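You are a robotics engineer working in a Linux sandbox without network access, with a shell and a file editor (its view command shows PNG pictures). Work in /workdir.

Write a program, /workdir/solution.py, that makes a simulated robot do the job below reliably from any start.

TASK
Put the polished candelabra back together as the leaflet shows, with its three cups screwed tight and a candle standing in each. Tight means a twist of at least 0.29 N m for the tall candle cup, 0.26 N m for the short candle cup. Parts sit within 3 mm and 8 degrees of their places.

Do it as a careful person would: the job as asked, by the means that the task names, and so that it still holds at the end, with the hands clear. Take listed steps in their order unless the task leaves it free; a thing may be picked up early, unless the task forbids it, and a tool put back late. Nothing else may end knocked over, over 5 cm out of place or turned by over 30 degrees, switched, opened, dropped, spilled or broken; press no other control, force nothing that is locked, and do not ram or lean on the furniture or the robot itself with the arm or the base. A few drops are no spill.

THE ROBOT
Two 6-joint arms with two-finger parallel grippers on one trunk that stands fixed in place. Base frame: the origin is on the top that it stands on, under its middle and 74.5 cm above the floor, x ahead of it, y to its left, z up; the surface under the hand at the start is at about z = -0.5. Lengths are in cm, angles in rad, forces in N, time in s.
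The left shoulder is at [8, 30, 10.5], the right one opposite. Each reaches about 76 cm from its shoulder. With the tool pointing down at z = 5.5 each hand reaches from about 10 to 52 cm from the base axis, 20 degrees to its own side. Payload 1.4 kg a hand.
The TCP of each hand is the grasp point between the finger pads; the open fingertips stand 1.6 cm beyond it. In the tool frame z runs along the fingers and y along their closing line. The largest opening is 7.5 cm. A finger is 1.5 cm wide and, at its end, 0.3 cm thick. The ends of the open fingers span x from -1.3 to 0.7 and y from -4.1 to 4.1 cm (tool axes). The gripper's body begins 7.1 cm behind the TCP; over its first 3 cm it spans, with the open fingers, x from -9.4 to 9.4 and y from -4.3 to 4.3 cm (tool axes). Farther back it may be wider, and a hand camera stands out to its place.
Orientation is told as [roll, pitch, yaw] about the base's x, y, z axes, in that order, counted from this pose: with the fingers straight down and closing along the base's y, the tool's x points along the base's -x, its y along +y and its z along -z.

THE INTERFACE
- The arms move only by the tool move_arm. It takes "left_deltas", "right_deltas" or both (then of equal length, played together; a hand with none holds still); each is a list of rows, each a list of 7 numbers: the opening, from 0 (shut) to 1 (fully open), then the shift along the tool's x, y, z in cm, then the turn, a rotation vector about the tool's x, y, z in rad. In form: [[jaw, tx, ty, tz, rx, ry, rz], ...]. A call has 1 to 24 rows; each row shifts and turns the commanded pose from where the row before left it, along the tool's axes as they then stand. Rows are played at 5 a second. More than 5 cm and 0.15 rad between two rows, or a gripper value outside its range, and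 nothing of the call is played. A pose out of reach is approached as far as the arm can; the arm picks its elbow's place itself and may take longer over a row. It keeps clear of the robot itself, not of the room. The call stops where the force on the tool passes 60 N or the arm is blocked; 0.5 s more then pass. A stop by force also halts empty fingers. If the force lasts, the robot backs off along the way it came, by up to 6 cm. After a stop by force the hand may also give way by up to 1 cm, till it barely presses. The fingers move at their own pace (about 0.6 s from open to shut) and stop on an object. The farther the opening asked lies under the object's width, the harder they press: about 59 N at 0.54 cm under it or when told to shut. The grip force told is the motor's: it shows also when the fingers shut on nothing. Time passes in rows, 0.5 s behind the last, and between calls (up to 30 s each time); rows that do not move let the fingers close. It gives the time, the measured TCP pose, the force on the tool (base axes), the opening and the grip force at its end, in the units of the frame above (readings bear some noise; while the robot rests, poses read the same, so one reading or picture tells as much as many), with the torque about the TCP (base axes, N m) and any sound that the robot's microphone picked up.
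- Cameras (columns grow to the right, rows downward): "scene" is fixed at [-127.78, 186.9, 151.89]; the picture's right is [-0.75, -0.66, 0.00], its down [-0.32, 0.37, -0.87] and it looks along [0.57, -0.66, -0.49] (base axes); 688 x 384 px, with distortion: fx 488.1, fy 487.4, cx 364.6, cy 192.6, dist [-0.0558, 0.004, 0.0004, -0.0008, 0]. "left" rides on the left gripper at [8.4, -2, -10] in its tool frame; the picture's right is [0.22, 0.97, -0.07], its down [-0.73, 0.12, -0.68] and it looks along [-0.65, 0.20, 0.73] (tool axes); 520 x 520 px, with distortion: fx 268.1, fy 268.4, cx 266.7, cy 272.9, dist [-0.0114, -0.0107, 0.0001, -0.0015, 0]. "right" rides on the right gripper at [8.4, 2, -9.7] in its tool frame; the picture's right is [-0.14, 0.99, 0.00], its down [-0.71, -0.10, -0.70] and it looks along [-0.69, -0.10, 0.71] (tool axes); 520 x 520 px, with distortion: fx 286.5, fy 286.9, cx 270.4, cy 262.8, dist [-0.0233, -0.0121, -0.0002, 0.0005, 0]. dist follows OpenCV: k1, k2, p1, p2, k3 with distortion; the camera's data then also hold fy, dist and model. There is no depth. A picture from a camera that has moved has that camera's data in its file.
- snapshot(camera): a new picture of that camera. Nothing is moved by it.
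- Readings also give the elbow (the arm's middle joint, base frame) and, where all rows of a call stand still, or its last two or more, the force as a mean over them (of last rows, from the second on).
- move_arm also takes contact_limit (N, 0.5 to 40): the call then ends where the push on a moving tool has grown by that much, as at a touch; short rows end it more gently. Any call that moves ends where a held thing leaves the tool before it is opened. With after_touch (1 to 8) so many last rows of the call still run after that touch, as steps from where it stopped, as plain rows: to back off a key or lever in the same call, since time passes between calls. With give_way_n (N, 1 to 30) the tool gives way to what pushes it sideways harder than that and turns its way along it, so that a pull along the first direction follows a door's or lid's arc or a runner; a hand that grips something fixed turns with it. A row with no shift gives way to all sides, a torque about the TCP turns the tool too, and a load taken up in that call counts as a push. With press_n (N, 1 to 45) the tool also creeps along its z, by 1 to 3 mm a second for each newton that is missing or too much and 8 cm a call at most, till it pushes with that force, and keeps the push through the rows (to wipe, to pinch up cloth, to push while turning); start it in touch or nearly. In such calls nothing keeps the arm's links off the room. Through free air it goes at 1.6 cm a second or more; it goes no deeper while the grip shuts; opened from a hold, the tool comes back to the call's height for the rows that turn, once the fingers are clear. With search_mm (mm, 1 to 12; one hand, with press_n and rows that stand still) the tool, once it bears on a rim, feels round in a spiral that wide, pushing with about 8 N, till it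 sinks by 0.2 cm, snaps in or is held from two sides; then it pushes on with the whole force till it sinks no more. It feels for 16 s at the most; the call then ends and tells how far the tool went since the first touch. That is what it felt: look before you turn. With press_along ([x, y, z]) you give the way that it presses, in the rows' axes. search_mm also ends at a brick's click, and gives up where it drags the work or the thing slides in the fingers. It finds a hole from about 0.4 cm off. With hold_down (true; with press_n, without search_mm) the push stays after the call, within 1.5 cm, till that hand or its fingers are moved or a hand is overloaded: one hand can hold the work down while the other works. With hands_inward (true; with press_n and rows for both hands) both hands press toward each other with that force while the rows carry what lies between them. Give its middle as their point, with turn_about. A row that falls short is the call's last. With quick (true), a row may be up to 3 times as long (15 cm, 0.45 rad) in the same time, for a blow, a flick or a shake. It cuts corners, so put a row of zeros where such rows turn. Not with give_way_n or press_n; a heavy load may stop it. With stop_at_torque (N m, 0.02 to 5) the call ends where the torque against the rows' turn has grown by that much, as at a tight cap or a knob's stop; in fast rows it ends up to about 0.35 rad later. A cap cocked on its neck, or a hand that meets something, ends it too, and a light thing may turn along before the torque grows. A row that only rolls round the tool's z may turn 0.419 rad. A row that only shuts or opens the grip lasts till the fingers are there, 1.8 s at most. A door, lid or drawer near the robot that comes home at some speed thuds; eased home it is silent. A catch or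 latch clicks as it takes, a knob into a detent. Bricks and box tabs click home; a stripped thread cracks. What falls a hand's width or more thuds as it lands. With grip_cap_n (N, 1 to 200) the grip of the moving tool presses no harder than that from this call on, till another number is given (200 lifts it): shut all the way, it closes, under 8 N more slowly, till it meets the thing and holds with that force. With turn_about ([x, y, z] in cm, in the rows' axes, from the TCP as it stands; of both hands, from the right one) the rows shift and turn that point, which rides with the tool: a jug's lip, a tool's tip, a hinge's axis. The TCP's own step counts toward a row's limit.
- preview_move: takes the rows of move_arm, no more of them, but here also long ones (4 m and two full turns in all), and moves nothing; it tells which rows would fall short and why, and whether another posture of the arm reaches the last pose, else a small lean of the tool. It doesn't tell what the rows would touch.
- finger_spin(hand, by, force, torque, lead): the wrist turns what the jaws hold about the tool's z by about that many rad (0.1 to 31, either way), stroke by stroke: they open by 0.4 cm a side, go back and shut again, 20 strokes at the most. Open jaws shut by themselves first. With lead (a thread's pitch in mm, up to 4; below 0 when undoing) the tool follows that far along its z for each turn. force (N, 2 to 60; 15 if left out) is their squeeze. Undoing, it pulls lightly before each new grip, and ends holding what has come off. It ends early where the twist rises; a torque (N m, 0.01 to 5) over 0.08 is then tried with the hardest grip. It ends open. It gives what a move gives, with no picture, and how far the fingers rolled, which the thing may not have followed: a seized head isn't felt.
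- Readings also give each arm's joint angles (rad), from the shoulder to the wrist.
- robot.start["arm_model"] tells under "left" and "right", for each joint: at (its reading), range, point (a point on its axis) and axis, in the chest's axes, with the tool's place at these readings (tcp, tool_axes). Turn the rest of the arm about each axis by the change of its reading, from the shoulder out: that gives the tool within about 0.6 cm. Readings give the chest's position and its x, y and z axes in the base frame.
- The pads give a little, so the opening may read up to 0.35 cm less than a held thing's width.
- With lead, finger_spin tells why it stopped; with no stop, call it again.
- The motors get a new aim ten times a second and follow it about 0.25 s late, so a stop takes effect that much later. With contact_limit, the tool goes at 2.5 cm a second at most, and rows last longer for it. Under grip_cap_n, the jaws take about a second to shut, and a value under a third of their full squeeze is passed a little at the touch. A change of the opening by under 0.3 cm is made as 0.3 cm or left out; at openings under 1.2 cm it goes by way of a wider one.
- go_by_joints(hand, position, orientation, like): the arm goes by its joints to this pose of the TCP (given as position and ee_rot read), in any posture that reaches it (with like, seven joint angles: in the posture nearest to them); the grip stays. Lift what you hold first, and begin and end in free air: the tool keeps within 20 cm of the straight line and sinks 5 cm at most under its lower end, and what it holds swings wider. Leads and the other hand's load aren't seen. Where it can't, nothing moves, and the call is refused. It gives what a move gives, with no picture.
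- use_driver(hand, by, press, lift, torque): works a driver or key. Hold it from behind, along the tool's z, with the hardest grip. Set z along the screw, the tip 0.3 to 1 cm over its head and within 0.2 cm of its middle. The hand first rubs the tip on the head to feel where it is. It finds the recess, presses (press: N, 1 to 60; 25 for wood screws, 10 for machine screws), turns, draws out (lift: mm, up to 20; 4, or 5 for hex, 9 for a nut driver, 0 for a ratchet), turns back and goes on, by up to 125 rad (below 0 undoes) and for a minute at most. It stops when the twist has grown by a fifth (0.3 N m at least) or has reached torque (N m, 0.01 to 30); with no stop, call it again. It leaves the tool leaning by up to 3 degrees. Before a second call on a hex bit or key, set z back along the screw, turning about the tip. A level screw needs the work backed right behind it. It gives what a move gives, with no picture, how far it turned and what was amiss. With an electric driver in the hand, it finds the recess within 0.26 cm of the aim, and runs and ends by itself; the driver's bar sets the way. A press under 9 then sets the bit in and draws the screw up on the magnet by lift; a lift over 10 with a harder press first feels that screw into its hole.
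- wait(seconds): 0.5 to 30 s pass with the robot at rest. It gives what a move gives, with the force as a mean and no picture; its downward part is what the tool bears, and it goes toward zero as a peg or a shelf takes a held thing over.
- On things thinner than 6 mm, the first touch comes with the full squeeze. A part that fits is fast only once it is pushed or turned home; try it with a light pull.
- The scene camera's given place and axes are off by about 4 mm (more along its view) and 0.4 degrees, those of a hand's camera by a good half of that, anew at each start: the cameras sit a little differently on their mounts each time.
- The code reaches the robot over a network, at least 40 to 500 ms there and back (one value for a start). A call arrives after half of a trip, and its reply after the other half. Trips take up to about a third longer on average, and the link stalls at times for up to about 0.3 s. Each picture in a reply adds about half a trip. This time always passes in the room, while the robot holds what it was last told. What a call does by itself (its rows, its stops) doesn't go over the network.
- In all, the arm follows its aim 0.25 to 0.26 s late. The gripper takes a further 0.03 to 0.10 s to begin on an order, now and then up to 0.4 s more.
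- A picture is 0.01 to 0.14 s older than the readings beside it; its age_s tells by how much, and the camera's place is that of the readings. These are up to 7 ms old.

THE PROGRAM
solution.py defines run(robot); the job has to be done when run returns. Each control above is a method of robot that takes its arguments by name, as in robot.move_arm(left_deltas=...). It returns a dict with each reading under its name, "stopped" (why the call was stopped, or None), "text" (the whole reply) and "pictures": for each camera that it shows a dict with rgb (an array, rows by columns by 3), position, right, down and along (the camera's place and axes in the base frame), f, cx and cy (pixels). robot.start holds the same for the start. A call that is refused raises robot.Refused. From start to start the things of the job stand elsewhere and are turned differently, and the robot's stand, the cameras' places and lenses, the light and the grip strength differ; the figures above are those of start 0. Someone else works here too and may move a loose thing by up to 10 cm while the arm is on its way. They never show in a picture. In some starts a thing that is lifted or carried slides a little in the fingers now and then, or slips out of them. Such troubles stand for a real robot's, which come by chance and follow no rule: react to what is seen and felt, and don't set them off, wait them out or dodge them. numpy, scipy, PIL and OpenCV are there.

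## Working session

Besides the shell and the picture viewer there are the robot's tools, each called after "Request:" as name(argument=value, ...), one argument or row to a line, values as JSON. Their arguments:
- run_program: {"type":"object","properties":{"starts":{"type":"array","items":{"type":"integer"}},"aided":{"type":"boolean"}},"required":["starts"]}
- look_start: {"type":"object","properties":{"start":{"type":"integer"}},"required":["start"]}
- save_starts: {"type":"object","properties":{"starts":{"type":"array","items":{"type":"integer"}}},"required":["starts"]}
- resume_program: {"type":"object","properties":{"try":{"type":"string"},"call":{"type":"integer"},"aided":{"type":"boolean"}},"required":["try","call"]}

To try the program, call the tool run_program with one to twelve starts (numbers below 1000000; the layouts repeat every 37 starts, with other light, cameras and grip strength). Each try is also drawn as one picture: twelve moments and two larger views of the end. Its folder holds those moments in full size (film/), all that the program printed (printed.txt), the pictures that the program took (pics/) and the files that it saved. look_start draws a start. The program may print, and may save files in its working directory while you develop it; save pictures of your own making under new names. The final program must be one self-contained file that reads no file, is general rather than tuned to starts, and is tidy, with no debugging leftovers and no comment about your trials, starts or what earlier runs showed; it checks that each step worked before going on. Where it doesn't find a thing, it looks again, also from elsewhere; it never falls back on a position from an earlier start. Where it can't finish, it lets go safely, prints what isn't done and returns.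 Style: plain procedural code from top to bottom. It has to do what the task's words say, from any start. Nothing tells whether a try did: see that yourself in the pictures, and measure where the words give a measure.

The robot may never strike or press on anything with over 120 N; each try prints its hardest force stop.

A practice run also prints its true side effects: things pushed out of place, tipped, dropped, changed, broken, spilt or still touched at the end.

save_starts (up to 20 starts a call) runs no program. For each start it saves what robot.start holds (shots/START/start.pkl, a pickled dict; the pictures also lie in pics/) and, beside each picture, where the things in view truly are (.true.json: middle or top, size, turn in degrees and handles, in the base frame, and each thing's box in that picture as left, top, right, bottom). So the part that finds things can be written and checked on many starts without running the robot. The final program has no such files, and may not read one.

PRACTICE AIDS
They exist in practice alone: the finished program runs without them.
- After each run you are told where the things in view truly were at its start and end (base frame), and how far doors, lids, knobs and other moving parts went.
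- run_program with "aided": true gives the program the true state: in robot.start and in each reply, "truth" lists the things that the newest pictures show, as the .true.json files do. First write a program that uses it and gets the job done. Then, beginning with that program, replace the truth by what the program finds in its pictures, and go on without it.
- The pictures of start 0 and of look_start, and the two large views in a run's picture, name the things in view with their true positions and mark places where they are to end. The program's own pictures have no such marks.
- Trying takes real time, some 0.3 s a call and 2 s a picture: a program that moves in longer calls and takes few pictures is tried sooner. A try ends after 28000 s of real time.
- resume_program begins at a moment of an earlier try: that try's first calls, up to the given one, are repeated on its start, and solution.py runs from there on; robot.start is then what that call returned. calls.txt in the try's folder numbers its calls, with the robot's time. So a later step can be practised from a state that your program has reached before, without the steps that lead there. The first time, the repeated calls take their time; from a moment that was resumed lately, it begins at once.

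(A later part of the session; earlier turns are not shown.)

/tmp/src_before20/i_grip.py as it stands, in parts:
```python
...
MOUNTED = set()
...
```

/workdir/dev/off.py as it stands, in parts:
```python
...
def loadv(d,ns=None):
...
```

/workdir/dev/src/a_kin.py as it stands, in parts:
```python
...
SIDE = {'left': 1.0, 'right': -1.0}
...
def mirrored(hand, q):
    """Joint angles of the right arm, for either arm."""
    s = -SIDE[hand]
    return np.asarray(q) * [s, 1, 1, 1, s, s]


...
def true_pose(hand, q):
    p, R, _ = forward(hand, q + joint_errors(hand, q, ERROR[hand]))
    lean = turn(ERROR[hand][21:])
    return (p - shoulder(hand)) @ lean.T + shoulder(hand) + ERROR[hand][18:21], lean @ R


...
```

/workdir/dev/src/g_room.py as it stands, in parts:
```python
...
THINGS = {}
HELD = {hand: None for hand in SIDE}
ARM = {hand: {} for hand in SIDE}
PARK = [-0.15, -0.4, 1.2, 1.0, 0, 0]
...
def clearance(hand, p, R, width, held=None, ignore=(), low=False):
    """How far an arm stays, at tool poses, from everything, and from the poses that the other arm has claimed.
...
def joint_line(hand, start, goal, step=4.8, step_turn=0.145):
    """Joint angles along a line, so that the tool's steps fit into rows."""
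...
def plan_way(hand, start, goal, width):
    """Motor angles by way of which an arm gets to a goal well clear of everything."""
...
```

Request:
run_program(
  starts=[0,1,2,3,4,5,6,7,8,9,10,11],
  aided=true,
)

```text
start 0: the program ran to its end; ended at 1749 s after 1205 calls; force stops 0; side effects: none; picture: runs/021_start0/film.png
truly, at the start (base frame, cm): turned stem middle [19.9, 1.2, 3.2], turned -64.0 degrees; scrolled arm middle [48.1, 20.7, 1.5], turned -94.0 degrees; short striped candle middle [41.3, -16.0, 6.0], turned -115.0 degrees; drip pan middle [30.3, 27.2, 0.9], turned 72.0 degrees; short striped candle middle [41.1, -21.1, 6.0], turned -28.0 degrees; drip pan middle [46.5, -10.6, 0.9], turned 120.0 degrees; short striped candle middle [40.8, -26.3, 6.0], turned -98.0 degrees; tall candle cup middle [19.8, -22.2, 2.9], turned -26.0 degrees; short candle cup middle [28.5, -32.5, 0.9], turned 149.0 degrees; green project board middle [32.9, 3.3, 1.1], turned -93.0 degrees; candelabra foot middle [32.9, 3.3, 5.9], turned -93.0 degrees; candelabra leaflet middle [60.9, 1.9, 12.8], turned -93.0 degrees; yellow t-shirt middle [20.2, -54.2, 1.7], its own corners (two of the hem, then the upper outer ends) [[15.1, -56.3, -0.2], [20.7, -53.6, -0.3], [23.2, -60.5, -0.4], [16.4, -42.5, -0.3]], the middle of its top edge [25.0, -50.9, -0.3], 22% lying open
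truly, at the end (base frame, cm): turned stem middle [33.2, 3.7, 6.2], turned -92.0 degrees; scrolled arm middle [33.2, 3.5, 10.1], turned -102.0 degrees; short striped candle middle [34.9, 11.7, 17.8], turned -70.0 degrees; drip pan middle [34.9, 11.6, 10.7], turned 20.0 degrees; short striped candle middle [33.1, 3.6, 18.8], turned 30.0 degrees; short striped candle middle [31.5, -4.6, 17.8], turned -66.0 degrees; tall candle cup middle [33.2, 3.6, 12.7], turned 105.0 degrees; short candle cup middle [34.9, 11.6, 12.3], turned -52.0 degrees; short candle cup middle [31.5, -4.6, 12.3], turned -1.0 degrees
Starting over from a new look: the left camera finds no place to look from

start 1: the program ran to its end; ended at 2049 s after 1429 calls; force stops 0; side effects: none; picture: runs/021_start1/film.png
truly, at the start (base frame, cm): turned stem middle [13.3, 3.0, 2.4], turned -30.0 degrees; scrolled arm middle [42.1, 18.7, 1.5], turned 91.0 degrees; short striped candle middle [45.4, -19.0, 6.2], turned 138.0 degrees; drip pan middle [33.7, 14.6, 0.9], turned -55.0 degrees; short striped candle middle [45.8, -24.4, 6.2], turned 138.0 degrees; drip pan middle [42.5, -10.3, 0.9], turned 161.0 degrees; short striped candle middle [46.3, -29.7, 6.2], turned -164.0 degrees; tall candle cup middle [29.3, -33.1, 3.0], turned -105.0 degrees; short candle cup middle [17.3, 23.4, 1.7], turned -10.0 degrees; short candle cup middle [13.2, -21.6, 0.9], turned 37.0 degrees; green project board middle [33.9, -0.5, 1.1], turned -85.0 degrees; candelabra foot middle [33.9, -0.5, 6.0], turned -85.0 degrees; yellow t-shirt middle [29.3, -59.2, 1.7], its own corners (two of the hem, then the upper outer ends) [[24.5, -62.0, -0.2], [29.7, -58.6, -0.4], [33.2, -65.1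, -0.4], [23.9, -48.2, -0.4]], the middle of its top edge [33.6, -55.3, -0.3], 22% lying open; candelabra leaflet middle [62.2, 2.5, 12.7], turned -85.0 degrees
truly, at the end (base frame, cm): turned stem middle [34.6, -0.2, 6.4], turned -71.0 degrees; scrolled arm middle [34.6, -0.1, 10.5], turned 81.0 degrees; short striped candle middle [35.9, 8.3, 18.3], turned -111.0 degrees; drip pan middle [35.9, 8.3, 11.0], turned -21.0 degrees; short striped candle middle [34.6, -0.1, 19.4], turned 174.0 degrees; drip pan middle [33.4, -8.6, 11.0], turned -167.0 degrees; short striped candle middle [33.4, -8.6, 18.3], turned -131.0 degrees; tall candle cup middle [34.6, -0.2, 13.1], turned 92.0 degrees; short candle cup middle [35.9, 8.3, 12.7], turned 70.0 degrees; short candle cup middle [33.4, -8.6, 12.7], turned -138.0 degrees
truly, parts that move: citrus press lever turns from 0 (shut) to 62 (open) degrees: 3.1 at the start, 3.1 to 3.1 on the way, 3.1 at the end
Starting over from a new look: the right arm is held back
Starting over from a new look: the short cup is no longer where it was
Starting over from a new look: no hand can take the short cup
Starting over from a new look: the right arm is held back

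start 2: the program ran to its end; ended at 1706 s after 1212 calls; force stops 0; side effects: none; picture: runs/021_start2/film.png
truly, at the start (base frame, cm): turned stem middle [10.2, 7.8, 2.5], turned -57.0 degrees; scrolled arm middle [42.3, 31.9, 1.6], turned 106.0 degrees; short striped candle middle [45.1, -6.9, 6.3], turned -5.0 degrees; drip pan middle [31.2, 32.1, 1.0], turned 2.0 degrees; short striped candle middle [45.8, -12.3, 6.3], turned -87.0 degrees; drip pan middle [36.7, -1.0, 1.0], turned 167.0 degrees; short striped candle middle [46.6, -17.6, 6.3], turned -101.0 degrees; tall candle cup middle [14.4, -4.7, 2.2], turned -77.0 degrees; short candle cup middle [32.0, -22.2, 1.8], turned 153.0 degrees; candelabra foot middle [32.5, 11.2, 6.2], turned -82.0 degrees; yellow t-shirt middle [31.0, -47.6, 1.7], its own corners (two of the hem, then the upper outer ends) [[26.3, -50.6, -0.2], [31.3, -47.0, -0.3], [35.1, -53.3, -0.4], [25.0, -36.8, -0.3]], the middle of its top edge [35.0, -43.5, -0.3], 22% lying open; green project board middle [32.5, 11.2, 1.1], turned -82.0 degrees; candelabra leaflet middle [61.3, 14.9, 12.8], turned -81.0 degrees
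truly, at the end (base frame, cm): turned stem middle [32.4, 11.6, 6.5], turned 40.0 degrees; scrolled arm middle [32.4, 11.7, 10.6], turned 90.0 degrees; drip pan middle [32.4, 20.3, 11.2], turned -31.0 degrees; short striped candle middle [32.4, 11.8, 19.7], turned -44.0 degrees; drip pan middle [32.4, 3.0, 11.2], turned 147.0 degrees; short striped candle middle [32.3, 3.0, 18.6], turned -75.0 degrees; short candle cup middle [32.4, 20.4, 12.9], turned 5.0 degrees; short candle cup middle [32.3, 3.0, 12.9], turned 81.0 degrees
Starting over from a new look: the left camera finds no place to look from
Starting over from a new look: the left camera finds no place to look from

start 3: the program ran to its end; ended at 1426 s after 1082 calls; force stops 0; side effects: none; picture: runs/021_start3/film.png
truly, at the start (base frame, cm): turned stem middle [24.1, 3.0, 3.4], turned -160.0 degrees; scrolled arm middle [48.3, 18.3, 1.6], turned -133.0 degrees; short striped candle middle [41.2, -19.0, 6.3], turned 74.0 degrees; drip pan middle [34.1, -8.5, 1.0], turned 7.0 degrees; short striped candle middle [40.3, -24.3, 6.3], turned 56.0 degrees; drip pan middle [49.3, 0.1, 1.0], turned -115.0 degrees; short striped candle middle [39.5, -29.7, 6.3], turned 50.0 degrees; tall candle cup middle [20.9, -25.1, 3.1], turned 68.0 degrees; short candle cup middle [24.3, 32.1, 1.8], turned 72.0 degrees; short candle cup middle [10.7, -16.4, 1.0], turned -45.0 degrees; candelabra leaflet middle [60.8, -14.8, 12.8], turned -99.0 degrees; candelabra foot middle [34.7, 1.8, 6.2], turned -99.0 degrees; green project board middle [34.7, 1.8, 1.2], turned -99.0 degrees; yellow t-shirt middle [15.6, -53.8, 1.7], its own corners (two of the hem, then the upper outer ends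) [[10.3, -55.3, -0.1], [16.1, -53.3, -0.3], [17.9, -60.5, -0.3], [13.2, -41.8, -0.3]], the middle of its top edge [20.7, -51.1, -0.3], 22% lying open; tumbler middle [40.0, 73.9, 21.3], turned 171.0 degrees
truly, at the end (base frame, cm): turned stem middle [34.8, 1.9, 6.5], turned -142.0 degrees; scrolled arm middle [34.8, 2.0, 10.6], turned 72.0 degrees; short striped candle middle [37.5, 10.2, 18.5], turned 126.0 degrees; drip pan middle [32.2, -6.2, 11.2], turned -1.0 degrees; short striped candle middle [34.9, 1.9, 19.6], turned 103.0 degrees; drip pan middle [37.5, 10.1, 11.2], turned -99.0 degrees; short striped candle middle [32.2, -6.2, 18.5], turned 95.0 degrees; tall candle cup middle [34.8, 1.9, 13.2], turned -87.0 degrees; short candle cup middle [37.5, 10.1, 12.8], turned 178.0 degrees; short candle cup middle [32.1, -6.2, 12.8], turned 92.0 degrees

start 4: the program ran to its end; ended at 1190 s after 717 calls; force stops 0; side effects: none; picture: runs/021_start4/film.png
truly, at the start (base frame, cm): turned stem middle [12.7, 20.7, 1.1], turned 87.0 degrees; scrolled arm middle [48.8, 30.5, 1.5], turned -87.0 degrees; short striped candle middle [44.2, -10.3, 6.0], turned 140.0 degrees; drip pan middle [31.8, 22.5, 0.9], turned -110.0 degrees; short striped candle middle [44.0, -15.5, 6.0], turned 112.0 degrees; drip pan middle [35.9, -6.6, 0.9], turned 16.0 degrees; short striped candle middle [43.8, -20.6, 6.0], turned 127.0 degrees; tall candle cup middle [21.1, -5.1, 2.9], turned -67.0 degrees; short candle cup middle [21.0, 37.9, 1.7], turned -161.0 degrees; short candle cup middle [22.1, -21.8, 1.7], turned -162.0 degrees; candelabra foot middle [35.5, 8.7, 5.8], turned -92.0 degrees; green project board middle [35.5, 8.7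, 1.0], turned -92.0 degrees; yellow t-shirt middle [23.6, -48.9, 1.7], its own corners (two of the hem, then the upper outer ends) [[18.5, -51.1, -0.2], [24.0, -48.4, -0.3], [26.6, -55.2, -0.4], [19.6, -37.3, -0.4]], the middle of its top edge [28.3, -45.6, -0.3], 22% lying open; candelabra leaflet middle [63.5, 7.7, 12.8], turned -92.0 degrees
truly, at the end (base frame, cm): turned stem middle [35.6, 8.6, 6.1], turned -101.0 degrees; scrolled arm middle [35.6, 8.6, 10.1], turned -92.0 degrees; short striped candle middle [44.2, -10.3, 6.0], turned 140.0 degrees; drip pan middle [35.9, 16.8, 10.6], turned -96.0 degrees; short striped candle middle [44.0, -15.5, 6.0], turned 112.0 degrees; drip pan middle [35.3, 0.3, 10.6], turned -42.0 degrees; tall candle cup middle [35.6, 8.6, 12.6], turned -1.0 degrees; short candle cup middle [21.1, 38.0, 1.7], turned -161.0 degrees
Starting over from a new look: a move was stopped: stopped in row 1 (left hand): the held thing left the tool; the commanded pose is now the measured one
Starting over from a new look: the left camera finds no place to look from
Starting over from a new look: the short cup is no longer where it was
Starting over from a new look: the short cup is no longer where it was
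Starting over from a new look: the short cup is no longer where it was
Starting over from a new look: no hand can take the short cup

start 5: the program ran to its end; ended at 1433 s after 898 calls; force stops 0; side effects: none; picture: runs/021_start5/film.png
truly, at the start (base frame, cm): turned stem middle [20.7, 5.4, 3.3], turned -130.0 degrees; scrolled arm middle [45.7, 13.7, 1.6], turned -57.0 degrees; short striped candle middle [44.6, -26.4, 6.1], turned -24.0 degrees; drip pan middle [32.5, 9.9, 1.0], turned -128.0 degrees; short striped candle middle [44.5, -31.6, 6.1], turned 138.0 degrees; drip pan middle [41.2, -18.1, 1.0], turned 166.0 degrees; short striped candle middle [44.4, -36.9, 6.1], turned 172.0 degrees; tall candle cup middle [25.7, 1.0, 3.0], turned -85.0 degrees; short candle cup middle [24.6, -13.3, 1.8], turned -5.0 degrees; green project board middle [35.5, -7.1, 1.1], turned -91.0 degrees; candelabra foot middle [35.5, -7.1, 6.0], turned -91.0 degrees; candelabra leaflet middle [63.5, -7.7, 12.8], turned -91.0 degrees; tumbler middle [33.8, 68.1, 21.5], turned 140.0 degrees; yellow t-shirt middle [24.3, -64.9, 1.7], its own corners (two of the hem, then the upper outer ends) [[19.3, -67.1, -0.1], [24.8, -64.3, -0.3], [27.5, -71.1, -0.3], [20.2, -53.3, -0.3]], the middle of its top edge [29.0, -61.4, -0.3], 22% lying open
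truly, at the end (base frame, cm): turned stem middle [35.3, -7.4, 6.3], turned -162.0 degrees; scrolled arm middle [35.3, -7.3, 10.3], turned -99.0 degrees; short striped candle middle [44.7, -26.4, 6.1], turned -24.0 degrees; drip pan middle [36.7, 0.9, 10.9], turned -155.0 degrees; short striped candle middle [44.6, -31.6, 6.1], turned 138.0 degrees; drip pan middle [34.0, -15.7, 10.9], turned 109.0 degrees; short striped candle middle [44.4, -36.9, 6.1], turned 172.0 degrees; tall candle cup middle [35.3, -7.3, 12.9], turned 21.0 degrees; short candle cup middle [36.6, 1.0, 12.5], turned -147.0 degrees; short candle cup middle [28.1, 19.3, 2.3], turned 159.0 degrees; citrus press lever middle [47.7, 70.7, 53.2], turned to -0.0 degrees (shut 0.0, open 62.0); tumbler middle [33.8, 68.1, 21.5], turned 140.0 degrees
truly, parts that move: citrus press lever turns from 0 (shut) to 62 (open) degrees: -0 at the start, -0 to -0 on the way, -0 at the end
Starting over from a new look: there is no free way for the left arm
Starting over from a new look: no hand can take the short cup
Starting over from a new look: no hand can take the short cup
Starting over from a new look: not all parts were found

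start 6: the program ran to its end; ended at 2466 s after 1555 calls; force stops 0; side effects: none; picture: runs/021_start6/film.png
truly, at the start (base frame, cm): turned stem middle [20.6, -19.5, 3.6], turned -15.0 degrees; scrolled arm middle [38.2, 19.0, 1.8], turned 134.0 degrees; short striped candle middle [45.8, -17.6, 6.5], turned -61.0 degrees; drip pan middle [28.4, 21.0, 1.2], turned -175.0 degrees; short striped candle middle [46.6, -23.0, 6.5], turned 71.0 degrees; drip pan middle [45.7, -9.1, 1.2], turned 33.0 degrees; short striped candle middle [47.4, -28.3, 6.5], turned -96.0 degrees; tall candle cup middle [24.5, -4.8, 3.3], turned 4.0 degrees; short candle cup middle [19.0, 16.7, 2.0], turned -100.0 degrees; short candle cup middle [20.3, -0.8, 2.0], turned 130.0 degrees; candelabra foot middle [33.2, 0.4, 6.3], turned -82.0 degrees; yellow t-shirt middle [32.0, -58.5, 1.9], its own corners (two of the hem, then the upper outer ends) [[27.4, -61.5, 0.0], [32.3, -57.8, -0.1], [36.1, -64.1, -0.2], [26.0, -47.8, -0.1]], the middle of its top edge [36.0, -54.3, -0.1], 22% lying open; green project board middle [33.2, 0.4, 1.3], turned -82.0 degrees; candelabra leaflet middle [61.0, 4.5, 13.0], turned -82.0 degrees
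truly, at the end (base frame, cm): turned stem middle [33.3, 0.7, 6.7], turned 5.0 degrees; scrolled arm middle [33.3, 0.7, 10.8], turned 95.0 degrees; short striped candle middle [32.5, 9.3, 18.7], turned -18.0 degrees; drip pan middle [32.5, 9.2, 11.4], turned 152.0 degrees; short striped candle middle [33.2, 0.7, 19.8], turned 104.0 degrees; drip pan middle [34.1, -7.9, 11.4], turned 47.0 degrees; short striped candle middle [34.0, -7.8, 18.7], turned -65.0 degrees; tall candle cup middle [33.2, 0.7, 13.5], turned 129.0 degrees; short candle cup middle [32.5, 9.3, 13.1], turned -130.0 degrees; short candle cup middle [34.0, -7.9, 13.1], turned -82.0 degrees
Starting over from a new look: the stem does not sit right
Starting over from a new look: a move was stopped: stopped in row 6 (left hand): the held thing left the tool; the commanded pose is now the measured one
Starting over from a new look: a move was stopped: stopped in row 6 (left hand): the held thing left the tool; the commanded pose is now the measured one
Starting over from a new look: the left camera finds no place to look from
Starting over from a new look: the left camera finds no place to look from
Starting over from a new look: there is no free way for the left arm

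start 7: the program ran to its end; ended at 1259 s after 871 calls; force stops 0; side effects: none; picture: runs/021_start7/film.png
truly, at the start (base frame, cm): turned stem middle [17.6, -14.1, 3.0], turned 48.0 degrees; scrolled arm middle [36.8, 16.7, 1.2], turned -74.0 degrees; short striped candle middle [44.1, -23.0, 5.9], turned 87.0 degrees; drip pan middle [28.2, 20.9, 0.6], turned 70.0 degrees; short striped candle middle [44.5, -28.4, 5.9], turned 67.0 degrees; drip pan middle [42.5, 0.0, 0.6], turned 133.0 degrees; short striped candle middle [45.0, -33.8, 5.9], turned -125.0 degrees; tall candle cup middle [11.5, -3.4, 1.3], turned 147.0 degrees; short candle cup middle [16.9, 13.6, 1.4], turned -41.0 degrees; short candle cup middle [19.8, -30.2, 1.4], turned 172.0 degrees; green project board middle [32.5, -4.3, 0.7], turned -85.0 degrees; candelabra foot middle [32.5, -4.3, 5.8], turned -85.0 degrees; candelabra leaflet middle [60.5, -0.3, 12.4], turned -85.0 degrees; yellow t-shirt middle [27.9, -62.9, 1.3], its own corners (two of the hem, then the upper outer ends) [[23.1, -65.7, -0.6], [28.2, -62.3, -0.7], [31.7, -68.8, -0.8], [22.5, -51.9, -0.7]], the middle of its top edge [32.1, -59.0, -0.7], 22% lying open
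truly, at the end (base frame, cm): turned stem middle [32.8, -4.2, 6.1], turned 60.0 degrees; scrolled arm middle [32.8, -4.1, 10.2], turned -94.0 degrees; short striped candle middle [44.1, -23.1, 5.9], turned 87.0 degrees; drip pan middle [33.5, 4.4, 10.8], turned 37.0 degrees; short striped candle middle [44.6, -28.5, 5.9], turned 67.0 degrees; drip pan middle [32.1, -12.8, 10.8], turned -170.0 degrees; short striped candle middle [45.1, -33.9, 5.9], turned -125.0 degrees; tall candle cup middle [32.8, -4.1, 12.9], turned 68.0 degrees; short candle cup middle [33.4, 4.5, 12.5], turned 25.0 degrees; short candle cup middle [19.8, -30.3, 1.4], turned 172.0 degrees
truly, parts that move: citrus press lever turns from 0 (shut) to 62 (open) degrees: 2.9 at the start, 2.9 to 2.9 on the way, 2.9 at the end
Starting over from a new look: the pan is no longer where it was
Starting over from a new look: no hand can take the short cup
Starting over from a new look: no hand can take the short cup
Starting over from a new look: no hand can take the short cup
Starting over from a new look: no hand can take the short cup
Starting over from a new look: no hand can take the short cup

start 8: the program ran to its end; ended at 1498 s after 1099 calls; force stops 0; side effects: none; picture: runs/021_start8/film.png
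truly, at the start (base frame, cm): turned stem middle [20.9, 4.7, 3.1], turned 75.0 degrees; scrolled arm middle [42.3, 19.6, 1.4], turned 90.0 degrees; short striped candle middle [47.5, -22.3, 6.0], turned 15.0 degrees; drip pan middle [35.4, 18.1, 0.8], turned -153.0 degrees; short striped candle middle [48.0, -27.6, 6.0], turned -59.0 degrees; drip pan middle [47.7, 1.0, 0.8], turned 72.0 degrees; short striped candle middle [48.4, -32.9, 6.0], turned -39.0 degrees; tall candle cup middle [12.3, -1.4, 2.0], turned 31.0 degrees; short candle cup middle [16.3, 19.7, 1.0], turned 139.0 degrees; short candle cup middle [28.0, -10.6, 1.6], turned -57.0 degrees; green project board middle [36.3, -3.9, 1.0], turned -85.0 degrees; candelabra foot middle [36.3, -3.9, 5.9], turned -85.0 degrees; tumbler middle [25.5, 60.6, 21.4], turned 167.0 degrees; yellow t-shirt middle [31.4, -62.6, 1.6], its own corners (two of the hem, then the upper outer ends) [[26.6, -65.3, -0.3], [31.7, -62.0, -0.5], [35.2, -68.5, -0.5], [26.1, -51.5, -0.5]], the middle of its top edge [35.6, -58.7, -0.4], 22% lying open; candelabra leaflet middle [64.7, -0.8, 12.6], turned -83.0 degrees; citrus press middle [42.4, 73.2, 30.4], turned -136.0 degrees
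truly, at the end (base frame, cm): scrolled arm middle [36.7, -3.9, 10.2], turned 93.0 degrees; short striped candle middle [47.7, -22.4, 6.0], turned 15.0 degrees; drip pan middle [36.4, 4.5, 10.8], turned -165.0 degrees; short striped candle middle [48.1, -27.7, 6.0], turned -59.0 degrees; drip pan middle [37.2, -12.3, 10.8], turned -11.0 degrees; short striped candle middle [48.5, -32.9, 6.0], turned -39.0 degrees; tall candle cup middle [36.7, -3.9, 12.8], turned 173.0 degrees; short candle cup middle [36.3, 4.6, 12.4], turned 75.0 degrees; short candle cup middle [43.6, 22.6, 2.2], turned 16.0 degrees; tumbler middle [25.5, 60.6, 21.4], turned 167.0 degrees; citrus press lever middle [38.3, 77.3, 49.7], turned to -0.0 degrees (shut 0.0, open 62.0)
truly, parts that move: citrus press lever turns from 0 (shut) to 62 (open) degrees: -0 at the start, -0 to -0 on the way, -0 at the end
Starting over from a new look: the left arm is held back
Starting over from a new look: the tall cup is no longer where it was
Starting over from a new look: the left arm is held back
Starting over from a new look: no hand can take the short cup
Starting over from a new look: the left arm is held back
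Starting over from a new look: no hand can take the short cup

start 9: the program ran to its end; ended at 1309 s after 982 calls; force stops 0; side effects: none; picture: runs/021_start9/film.png
truly, at the start (base frame, cm): turned stem middle [20.9, 1.0, 2.7], turned -151.0 degrees; scrolled arm middle [48.0, 23.7, 1.1], turned -87.0 degrees; short striped candle middle [43.3, -17.0, 5.5], turned -69.0 degrees; drip pan middle [48.3, -2.4, 0.5], turned -112.0 degrees; short striped candle middle [42.8, -22.1, 5.5], turned 172.0 degrees; drip pan middle [34.2, -11.0, 0.5], turned 36.0 degrees; short striped candle middle [42.3, -27.1, 5.5], turned -73.0 degrees; tall candle cup middle [18.5, -21.9, 2.5], turned 117.0 degrees; short candle cup middle [26.8, 30.4, 1.3], turned -64.0 degrees; short candle cup middle [24.6, 11.9, 1.3], turned -130.0 degrees; candelabra foot middle [36.0, 2.3, 5.4], turned -96.0 degrees; green project board middle [36.0, 2.3, 0.7], turned -96.0 degrees; yellow t-shirt middle [20.3, -54.4, 1.3], its own corners (two of the hem, then the upper outer ends) [[15.0, -56.2, -0.6], [20.7, -53.8, -0.7], [22.9, -60.9, -0.8], [17.1, -42.5, -0.7]], the middle of its top edge [25.2, -51.4, -0.7], 22% lying open; candelabra leaflet middle [64.0, -0.6, 12.4], turned -96.0 degrees
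truly, at the end (base frame, cm): turned stem middle [35.8, 2.2, 5.7], turned 177.0 degrees; scrolled arm middle [35.7, 2.1, 9.6], turned -105.0 degrees; short striped candle middle [43.4, -17.1, 5.5], turned -69.0 degrees; drip pan middle [37.9, 9.9, 10.1], turned -76.0 degrees; short striped candle middle [42.9, -22.1, 5.5], turned 172.0 degrees; drip pan middle [33.6, -5.8, 10.1], turned 30.0 degrees; short striped candle middle [42.3, -27.2, 5.5], turned -73.0 degrees; tall candle cup middle [35.7, 2.1, 12.1], turned -86.0 degrees; short candle cup middle [37.8, 10.0, 11.7], turned -102.0 degrees; short candle cup middle [67.8, -33.1, 0.5], turned 84.0 degrees
Starting over from a new look: there is no free way for the left arm
Starting over from a new look: no hand can take the short cup
Starting over from a new look: no hand can take the short cup
Starting over from a new look: no hand can take the short cup

start 10: the program ran to its end; ended at 1827 s after 1288 calls; force stops 0; side effects: none; picture: runs/021_start10/film.png
truly, at the start (base frame, cm): turned stem middle [16.7, -9.9, 2.0], turned -162.0 degrees; scrolled arm middle [32.9, 11.8, 1.1], turned 158.0 degrees; short striped candle middle [45.3, -18.4, 5.7], turned -30.0 degrees; drip pan middle [28.1, 25.6, 0.6], turned 8.0 degrees; short striped candle middle [45.9, -23.7, 5.7], turned -167.0 degrees; drip pan middle [35.3, -11.4, 0.6], turned -172.0 degrees; short striped candle middle [46.5, -28.9, 5.7], turned 20.0 degrees; tall candle cup middle [23.1, -18.6, 2.6], turned 160.0 degrees; short candle cup middle [13.1, 6.5, 0.5], turned 101.0 degrees; green project board middle [33.6, -0.5, 0.7], turned -83.0 degrees; candelabra foot middle [33.6, -0.5, 5.6], turned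 -83.0 degrees; candelabra leaflet middle [61.4, 5.7, 12.4], turned -84.0 degrees; yellow t-shirt middle [30.5, -59.3, 1.3], its own corners (two of the hem, then the upper outer ends) [[25.7, -62.2, -0.6], [30.8, -58.7, -0.7], [34.4, -65.1, -0.8], [24.8, -48.4, -0.7]], the middle of its top edge [34.6, -55.3, -0.7], 22% lying open
truly, at the end (base frame, cm): turned stem middle [34.5, -0.6, 5.9], turned -174.0 degrees; scrolled arm middle [34.6, -0.5, 9.9], turned 75.0 degrees; short striped candle middle [45.5, -18.5, 5.7], turned -30.0 degrees; drip pan middle [36.7, 7.6, 10.5], turned -23.0 degrees; short striped candle middle [46.2, -23.7, 5.7], turned -167.0 degrees; drip pan middle [32.5, -8.7, 10.5], turned 76.0 degrees; short striped candle middle [46.8, -29.0, 5.7], turned 20.0 degrees; tall candle cup middle [34.6, -0.5, 12.5], turned 125.0 degrees; short candle cup middle [39.0, 26.2, 1.9], turned 78.0 degrees; short candle cup middle [36.7, 7.6, 12.1], turned -170.0 degrees; citrus press lever middle [35.0, 78.2, 53.5], turned to -0.0 degrees (shut 0.0, open 62.0)
truly, parts that move: citrus press lever turns from 0 (shut) to 62 (open) degrees: -0 at the start, -0 to -0 on the way, -0 at the end
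Starting over from a new look: there is no free way for the right arm
Starting over from a new look: no hand can take the short cup
Starting over from a new look: the left cup is not on its thread
Starting over from a new look: no hand can take the short cup
Starting over from a new look: no hand can take the short cup
Starting over from a new look: no hand can take the short cup
Starting over from a new look: no hand can take the short cup

start 11: the program ran to its end; ended at 2041 s after 1361 calls; force stops 0; side effects: none; picture: runs/021_start11/film.png
truly, at the start (base frame, cm): turned stem middle [13.3, 14.9, 2.5], turned -176.0 degrees; scrolled arm middle [42.2, 23.5, 1.6], turned 79.0 degrees; short striped candle middle [41.5, -15.0, 6.4], turned -160.0 degrees; drip pan middle [31.0, 31.1, 1.1], turned -37.0 degrees; short striped candle middle [41.2, -20.4, 6.4], turned -20.0 degrees; drip pan middle [43.6, -1.6, 1.1], turned -30.0 degrees; short striped candle middle [40.9, -25.9, 6.4], turned -104.0 degrees; tall candle cup middle [10.3, -9.4, 1.8], turned 90.0 degrees; short candle cup middle [22.4, 23.3, 1.9], turned -15.0 degrees; short candle cup middle [11.1, -16.7, 1.0], turned 139.0 degrees; candelabra foot middle [32.5, 5.2, 6.2], turned -93.0 degrees; green project board middle [32.5, 5.2, 1.2], turned -93.0 degrees; candelabra leaflet middle [60.6, 3.9, 12.8], turned -93.0 degrees; yellow t-shirt middle [19.9, -52.3, 1.8], its own corners (two of the hem, then the upper outer ends) [[14.8, -54.3, -0.1], [20.4, -51.7, -0.3], [22.9, -58.6, -0.3], [16.1, -40.5, -0.3]], the middle of its top edge [24.7, -49.0, -0.2], 22% lying open
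truly, at the end (base frame, cm): turned stem middle [32.8, 5.5, 6.6], turned 137.0 degrees; scrolled arm middle [32.8, 5.4, 10.7], turned -97.0 degrees; short striped candle middle [34.0, 14.0, 18.7], turned -166.0 degrees; drip pan middle [34.0, 14.0, 11.3], turned -67.0 degrees; short striped candle middle [32.8, 5.5, 19.8], turned 34.0 degrees; drip pan middle [31.8, -3.2, 11.3], turned 14.0 degrees; short striped candle middle [31.8, -3.2, 18.7], turned -63.0 degrees; tall candle cup middle [32.8, 5.5, 13.4], turned 147.0 degrees; short candle cup middle [34.0, 14.1, 13.0], turned 175.0 degrees; short candle cup middle [31.7, -3.2, 13.0], turned -97.0 degrees
Starting over from a new look: the tall cup did not stay where it was put
Starting over from a new look: the pan is no longer where it was
Starting over from a new look: there is no free way for the left arm
```

```bash
cd /workdir; for s in 0 1 2 3 4 5 6 7 8 9 10 11; do echo "== $s"; grep -E "TROUBLE|CRASH|END|Error" runs/021_start$s/log.txt | cut -c1-150; done
```

```text
== 0
[1069 1505s c104] TROUBLE right candle the left camera finds no place to look from
[1205 1749s c115] END [] ['right candle']
== 1
[60 143s c34] TROUBLE stem the right arm is held back
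[736 1106s c92] TROUBLE right cup the short cup is no longer where it was
[832 1189s c103] TROUBLE right cup no hand can take the short cup
[1197 1668s c123] TROUBLE left candle the right arm is held back
[1429 2049s c146] END [] ['stem', 'right cup', 'right cup', 'left candle']
== 2
[998 1324s c97] TROUBLE right candle the left camera finds no place to look from
[1069 1453s c110] TROUBLE right candle the left camera finds no place to look from
[1212 1706s c125] END [] ['right candle', 'right candle']
== 3
[1082 1426s c107] END [] None
== 4
[57 134s c34] TROUBLE stem a move was stopped: stopped in row 1 (left hand): the held thing left the tool; the commanded pose is now the measured one
[502 765s c94] TROUBLE right pan the left camera finds no place to look from
[601 941s c112] TROUBLE left cup the short cup is no longer where it was
[640 1027s c120] TROUBLE left cup the short cup is no longer where it was
[679 1113s c128] TROUBLE left cup the short cup is no longer where it was
[717 1190s c135] TROUBLE left cup no hand can take the short cup
[717 1190s c135] END ['left cup', 'right cup', 'left candle', 'middle candle', 'right candle'] ['stem', 'right pan', 'left cup', 'left cup', 'left cup
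== 5
[768 1150s c75] TROUBLE right cup there is no free way for the left arm
[830 1272s c82] TROUBLE right cup no hand can take the short cup
[863 1352s c89] TROUBLE right cup no hand can take the short cup
[898 1433s c95] TROUBLE right cup not all parts were found
[898 1433s c95] END ['right cup', 'left candle', 'middle candle', 'right candle'] ['right cup', 'right cup', 'right cup', 'right cup']
== 6
[93 181s c40] TROUBLE stem the stem does not sit right
[447 718s c76] TROUBLE left pan a move was stopped: stopped in row 6 (left hand): the held thing left the tool; the commanded pose is now the measured
[499 826s c87] TROUBLE left pan a move was stopped: stopped in row 6 (left hand): the held thing left the tool; the commanded pose is now the measured
[1265 1906s c149] TROUBLE middle candle the left camera finds no place to look from
[1334 2045s c165] TROUBLE middle candle the left camera finds no place to look from
[1433 2221s c181] TROUBLE right candle there is no free way for the left arm
[1555 2466s c199] END [] ['stem', 'left pan', 'left pan', 'middle candle', 'middle candle', 'right candle']
== 7
[448 590s c63] TROUBLE right pan the pan is no longer where it was
[528 719s c74] TROUBLE left cup no hand can take the short cup
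[767 1047s c87] TROUBLE right cup no hand can take the short cup
[802 1114s c94] TROUBLE right cup no hand can take the short cup
[836 1186s c101] TROUBLE right cup no hand can take the short cup
[871 1259s c107] TROUBLE right cup no hand can take the short cup
[871 1259s c107] END ['right cup', 'left candle', 'middle candle', 'right candle'] ['right pan', 'left cup', 'right cup', 'right cup', 'right cup', 'r
== 8
[66 134s c35] TROUBLE stem the left arm is held back
[281 407s c69] TROUBLE tall cup the tall cup is no longer where it was
[914 1196s c120] TROUBLE right cup the left arm is held back
[969 1293s c126] TROUBLE right cup no hand can take the short cup
[1045 1407s c136] TROUBLE right cup the left arm is held back
[1099 1498s c142] TROUBLE right cup no hand can take the short cup
[1099 1498s c142] END ['right cup', 'left candle', 'middle candle', 'right candle'] ['stem', 'tall cup', 'right cup', 'right cup', 'right cup', 'right
== 9
[872 1079s c103] TROUBLE right cup there is no free way for the left arm
[913 1164s c109] TROUBLE right cup no hand can take the short cup
[947 1235s c115] TROUBLE right cup no hand can take the short cup
[982 1309s c122] TROUBLE right cup no hand can take the short cup
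[982 1309s c122] END ['right cup', 'left candle', 'middle candle', 'right candle'] ['right cup', 'right cup', 'right cup', 'right cup']
== 10
[691 878s c152] TROUBLE left cup there is no free way for the right arm
[745 976s c160] TROUBLE left cup no hand can take the short cup
[1092 1457s c286] TROUBLE left cup the left cup is not on its thread
[1185 1617s c305] TROUBLE right cup no hand can take the short cup
[1219 1683s c311] TROUBLE right cup no hand can take the short cup
[1254 1755s c317] TROUBLE right cup no hand can take the short cup
[1288 1827s c324] TROUBLE right cup no hand can take the short cup
[1288 1827s c324] END ['right cup', 'left candle', 'middle candle', 'right candle'] ['left cup', 'left cup', 'left cup', 'right cup', 'right cup', 'ri
== 11
[179 307s c47] TROUBLE tall cup the tall cup did not stay where it was put
[453 733s c73] TROUBLE left pan the pan is no longer where it was
[951 1471s c114] TROUBLE left candle there is no free way for the left arm
[1361 2041s c158] END [] ['tall cup', 'left pan', 'left candle']
```

```bash
cd /workdir/dev; X="down|near|foot \[|arm \[|fixed|seat |candle|stroke|tighten"; ./lg 021_start7 520 575 "$X" 150; echo; ./lg 021_start7 760 802 "$X" 150; echo; ./lg 021_start9 850 915 "$X" 150; echo;  ./lg 021_start5 750 866 "$X" 150
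```

```text
521 held 106 .79 [.03 -.04 -.03] [-.4 -.5 -.1]
521 LOWERED right pan height -.06 peck [0. 0. 0.]
526 SAVE before left cup
528 TROUBLE left cup no hand can take the short cup
564 found left cup [16.49 12.97 1.29] [-.64 -.74 .21]
564 SAVE before left cup
565 plan left cup left [2.9 -.25 .6 2.9 1.1 0.] -1.3 refused 0 None
567 pick look left cup 126 .89 [.03 .09 .1] [1.5 -1.3 .2]
572 pick look left cup 127 .74 [.11 .06 .04] [-.5 -.3 1.1]
574 at grip [.07 .03 -.03] lag [.1 .18 -.15] F [.5 0. -.9] T [0. .01 -.01] w 4.60 g 0
575 shut [.08 -.02 .07] lag [.12 .13 -.05] F [-.5 .8 .9] T [.04 -.01 .03] w 3.00 g 59

764 SAVE before right cup
767 TROUBLE right cup no hand can take the short cup
802 SAVE before right cup
802 TROUBLE right cup no hand can take the short cup

850 held 146 .92 [-.17 -.04 .18] [-1.2 .9 -1.1]
855 watch d 13.4 along -.02 up .27
857 held 147 .87 [.19 .15 .04] [2.8 -3.8 5.]
860 held 149 .85 [-.03 .01 .01] [1.1 .4 -1.5]
860 line up [.06 .05 .06] .7
872 held 151 .82 [.04 0. .02] [-.8 -1. -3.1]
872 LOWERED right cup height .35 peck [0. 0. 0.]
872 TROUBLE right cup there is no free way for the left arm
897 SAID None heard: thud
913 SAVE before right cup
913 TROUBLE right cup no hand can take the short cup

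750 watch d 17.0 along .03 up .33
752 held 105 .79 [-0. .06 .01] [1.1 -.4 -1.3]
756 held 107 .79 [.04 -0. -.04] [-.4 -.6 4.1]
756 line up [.13 -.08 .03] .4
768 held 109 .69 [.16 .06 -.01] [1.3 -2.9 -.1]
768 LOWERED right cup height .34 peck [0. 0. 0.]
768 TROUBLE right cup there is no free way for the left arm
774 held 111 .73 [-.1 -.06 .02] [-2.3 3.4 1.4]
779 held 112 .69 [.02 .02 -.02] [-.4 .6 2.4]
781 suppressed the right arm is held back
783 held 113 .91 [-.02 -.03 0.] [.3 -.1 1.8]
786 held 114 .81 [.03 .06 -.01] [.2 -.2 1.3]
800 REGAIN left [.45 .61 -1.58 1.53 -.55 .88]
830 SAVE before right cup
830 TROUBLE right cup no hand can take the short cup
863 SAVE before right cup
863 TROUBLE right cup no hand can take the short cup
```

```bash
cd /workdir/dev; grep -h "\] seat " ../runs/021_start*/log.txt | awk '{n=$5; if($5=="left"||$5=="right"||$5=="middle"||$5=="tall"){n=$6;m=$7;r=$8}else{m=$6;r=$7}; a[n" "m]=a[n" "m]" "r} END{for(k in a)print k":"a[k]}' | sed 's/ 0\./ /g' | sort; ./lg 021_start7 480 490 "down|near" 150; ./lg 021_start7 564 564 "down|near" 150
```

```text
arm False: 11 11 11 08 13 11 08 08 08 08 09 09 10 07 07 10
arm True: 78 86
candle False: 28 30 27 27 28 26 25 31 28 22 32 24 25 28 25 29 34 22 24 31 23 35 26 22 27 26 28 32 24 28 28 25 19 26 30 26 32 35 31 38 37 29 27 28 35 27 26 28 32 27 29 25 21 24 27 28 31 31 25 33 29
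candle True: 82 88 86 86 85 76 85 80 67 79 77 88 79 88 74 89 80 70 86 85 87 84 81 82 85 87 86 79
cup False: 11 20 16 27 28 21 56 59 40 61 60 60 57 71 20 16 26 19 09 14 10 11 08 09 53 24 55 32 53 38 59 35 16 60 64 44 10 10 14 17 15 12 11 80 13 50 65 59 63 71 13 09 15 26 15 65 53 55 15 67 73 60
cup True: 73
pan False: 13 18 26 14 24 29 12 21 21 27 32 32
pan True: 91 88 78 71 81 74 81 79 81 79 68 64 62 69 65 65 64 80 70 82 77 88 91 92 93 90 80 80 80 89 89 92
stem False: 16 14 15 07 13 12 11 14 11 10 07 08 07 06 12
stem True: 50
483 foot [-.16 .01 .04] [0. -0. -.6] .71 yaw -2.0
483 arm [0. 0. -0.] [0. -0. -.9]
483 fixed stem .73 [.02 .19 -.19] [1. 1. 0.]
483 fixed arm .78 [.01 .02 .08] [.3 -1.3 -.6]
483 fixed tall cup .85 [0. .03 .04] [.6 -.3 -0.]
483 seat left pan True .77 [-.05 -.02 .05] [-1.2 -4.9 -0.]
483 seat right pan False .27 [.57 1.07 -1.06] [3.5 9.2 -0.]
483 seat left cup False .80 [-.85 .33 -1.5] [15.3 29.2 .1]
483 seat right cup False .13 [.1 0. -.3] [-.4 -3.7 0.]
483 seat middle candle False .29 [-.28 .63 -.23] [3. 2.4 0.]
483 found right pan [42.39 -5.89 .75] [-.02 .02 1.]
483 found right cup [16.5 12.8 1.48] [-.64 -.74 .21]
483 found left candle [44.03 -23.48 5.94] [-0. -0. 1.]
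483 found middle candle [44.58 -28.92 5.91] [-0. -.01 1.]
483 found right candle [45.09 -34.27 5.88] [0. -0. 1.]
483 SAVE before right pan
484 plan right pan left [.95 .15 1. 5. .7 0.] -1.1 refused 0 None
485 REGAIN left [.17 -.94 1.44 -1.11 -.34 -.45]
487 pick look right pan 99 .88 [.03 -.12 -.04] [-.5 .6 -.6]
564 foot [-.03 -.13 0.] [0. -0. .2] .79 yaw -.9
564 arm [0. 0. -0.] [0. -0. -1.6]
564 fixed stem .71 [-.1 .18 -.13] [.1 1.5 -0.]
564 fixed arm .82 [.03 .04 -.03] [-.1 -1.9 -1.8]
564 fixed tall cup .79 [-.04 .08 -.05] [.5 .3 -0.]
564 seat left pan True .88 [-0. -0. .03] [.9 -1.5 -0.]
564 seat right pan True .91 [-.03 -.06 -.06] [-1.9 -.2 -0.]
564 seat left cup False .50 [-.7 .66 -.9] [3. 5.8 0.]
564 seat right cup False .65 [-.32 .72 -1.96] [9.4 7.2 -0.]
564 seat middle candle False .27 [-.3 -.34 .01] [-3.4 .4 0.]
564 found left cup [16.49 12.97 1.29] [-.64 -.74 .21]
564 found left candle [44.1 -23.6 5.8] [-0. -0. 1.]
564 found middle candle [44.58 -28.97 5.82] [-0. 0. 1.]
564 found right candle [45.09 -34.29 5.88] [0. 0. 1.]
564 SAVE before left cup
```

```bash
cd /workdir/dev; cat >> off.py <<'E'
def at_view(run,n):
    v=loadv(run,[n])[0]; THINGS.clear(); THINGS.update(v['things']); HELD.update(v['held']); MOUNTED.clear(); MOUNTED.update(v['mounted'])
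    for h in SIDE: ARM[h].update(v['arm'][h])
    return v
DEV={}
E
cat > /tmp/w1.py <<'E'
exec(open('/workdir/dev/off.py').read())
for r,n,h in ('021_start9',152,'left'),('021_start5',110,'left'):
    v=at_view(r,n); print(r,ARM['left']['q'],ARM['right']['q'],ARM['left']['p'],ARM['right']['p'])
    q=np.vstack([ARM[h]['q'],joint_line(h,ARM[h]['q'],mirrored(h,PARK),1.5,.1)]); print(clearance(h,*true_pose(h,q),7.5)[:20])
    for i in range(5):
        t=time.time()
        try: print(len(plan_way(h,ARM[h]['q'],mirrored(h,PARK),7.5)),time.time()-t)
        except NoWay: print('no',time.time()-t)
E
OMP_NUM_THREADS=1 python3 /tmp/w1.py; X="down|near|foot \[|arm \[|fixed|seat |stroke|tighten|found"; ./lg 021_start10 680 692 "$X" 120; ./lg 021_start11 940 952 "$X" 120;  ./lg 021_start6 1400 1434 "$X" 120; grep -h "watch d" ../runs/021_start*/log.txt | awk '{print $6,$8,$10}' | sort -n | awk '{d[NR]=$0} END{for(i=1;i<=NR;i+=8)print d[i]}' | tr '\n' ';'
```

```text
021_start9 [-1.37  0.22  2.4  -0.41 -0.67  1.69] [ 0.65 -0.32  2.37  0.06 -0.17  0.  ] [27.56 -5.62  7.12] [33.08 -6.42 13.17]
[ 1.46  1.1  -0.18 -1.27 -1.39 -2.1  -1.85 -1.94 -2.46 -2.46 -2.32 -2.88 -2.71 -2.47 -1.34 -0.63  0.08  0.81  1.92  3.25]
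no 0.9159729480743408
no 0.8049981594085693
no 0.9501743316650391
no 1.3784492015838623
no 1.3945114612579346
021_start5 [-1.36  0.23  1.92  0.15 -0.44  1.22] [ 0.38 -0.37  2.2   0.51 -0.24 -0.17] [ 25.37 -13.12  13.25] [ 33.81 -15.48  14.5 ]
[ 1.05 -0.32 -1.03 -0.47 -0.57 -0.33 -0.06 -0.22 -0.05  0.13  0.9   1.68  2.46  2.81  3.17  3.89  4.89  6.06  7.37  8.27]
no 0.9568996429443359
no 0.8984375
2 0.7987024784088135
no 0.888481616973877
2 0.24642491340637207
691 held 152 .71 [-.09 .01 .01] [-.8 -.1 -.6]
691 LOWERED left cup height .35 peck [-.11 .11 0.]
691 TROUBLE left cup there is no free way for the right arm
951 SAVE before left candle
951 TROUBLE left candle there is no free way for the left arm
1402 watch d 15.2 along .05 up .08
1404 held 255 .77 [-.2 -.19 .18] [-.2 -.3 -6.3]
1408 held 257 .70 [-.04 .02 -.23] [.3 .3 -3.]
1408 line up [.07 .05 .35] .3
1411 held 259 .79 [0. -.02 .05] [-.3 .1 10.7]
1411 line up [-.02 -.15 -.19] .5
1428 held 261 .75 [.12 .11 -.06] [1. -1.3 4.6]
1428 LOWERED middle candle height -.14 peck [0. 0. 0.]
1433 SAVE before right candle
1433 TROUBLE right candle there is no free way for the left arm
10.2 0.02 0.20;12.2 -0.14 0.32;13.8 -0.14 0.20;16.0 -0.06 0.42;17.3 0.05 0.28;18.2 0.01 0.21;19.2 -0.01 0.13;19.9 -0.06 0.34;20.5 -0.06 0.17;21.2 0.02 0.26;22.2 -0.05 0.31;22.7 -0.00 0.30;23.8 0.01 0.19;
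```

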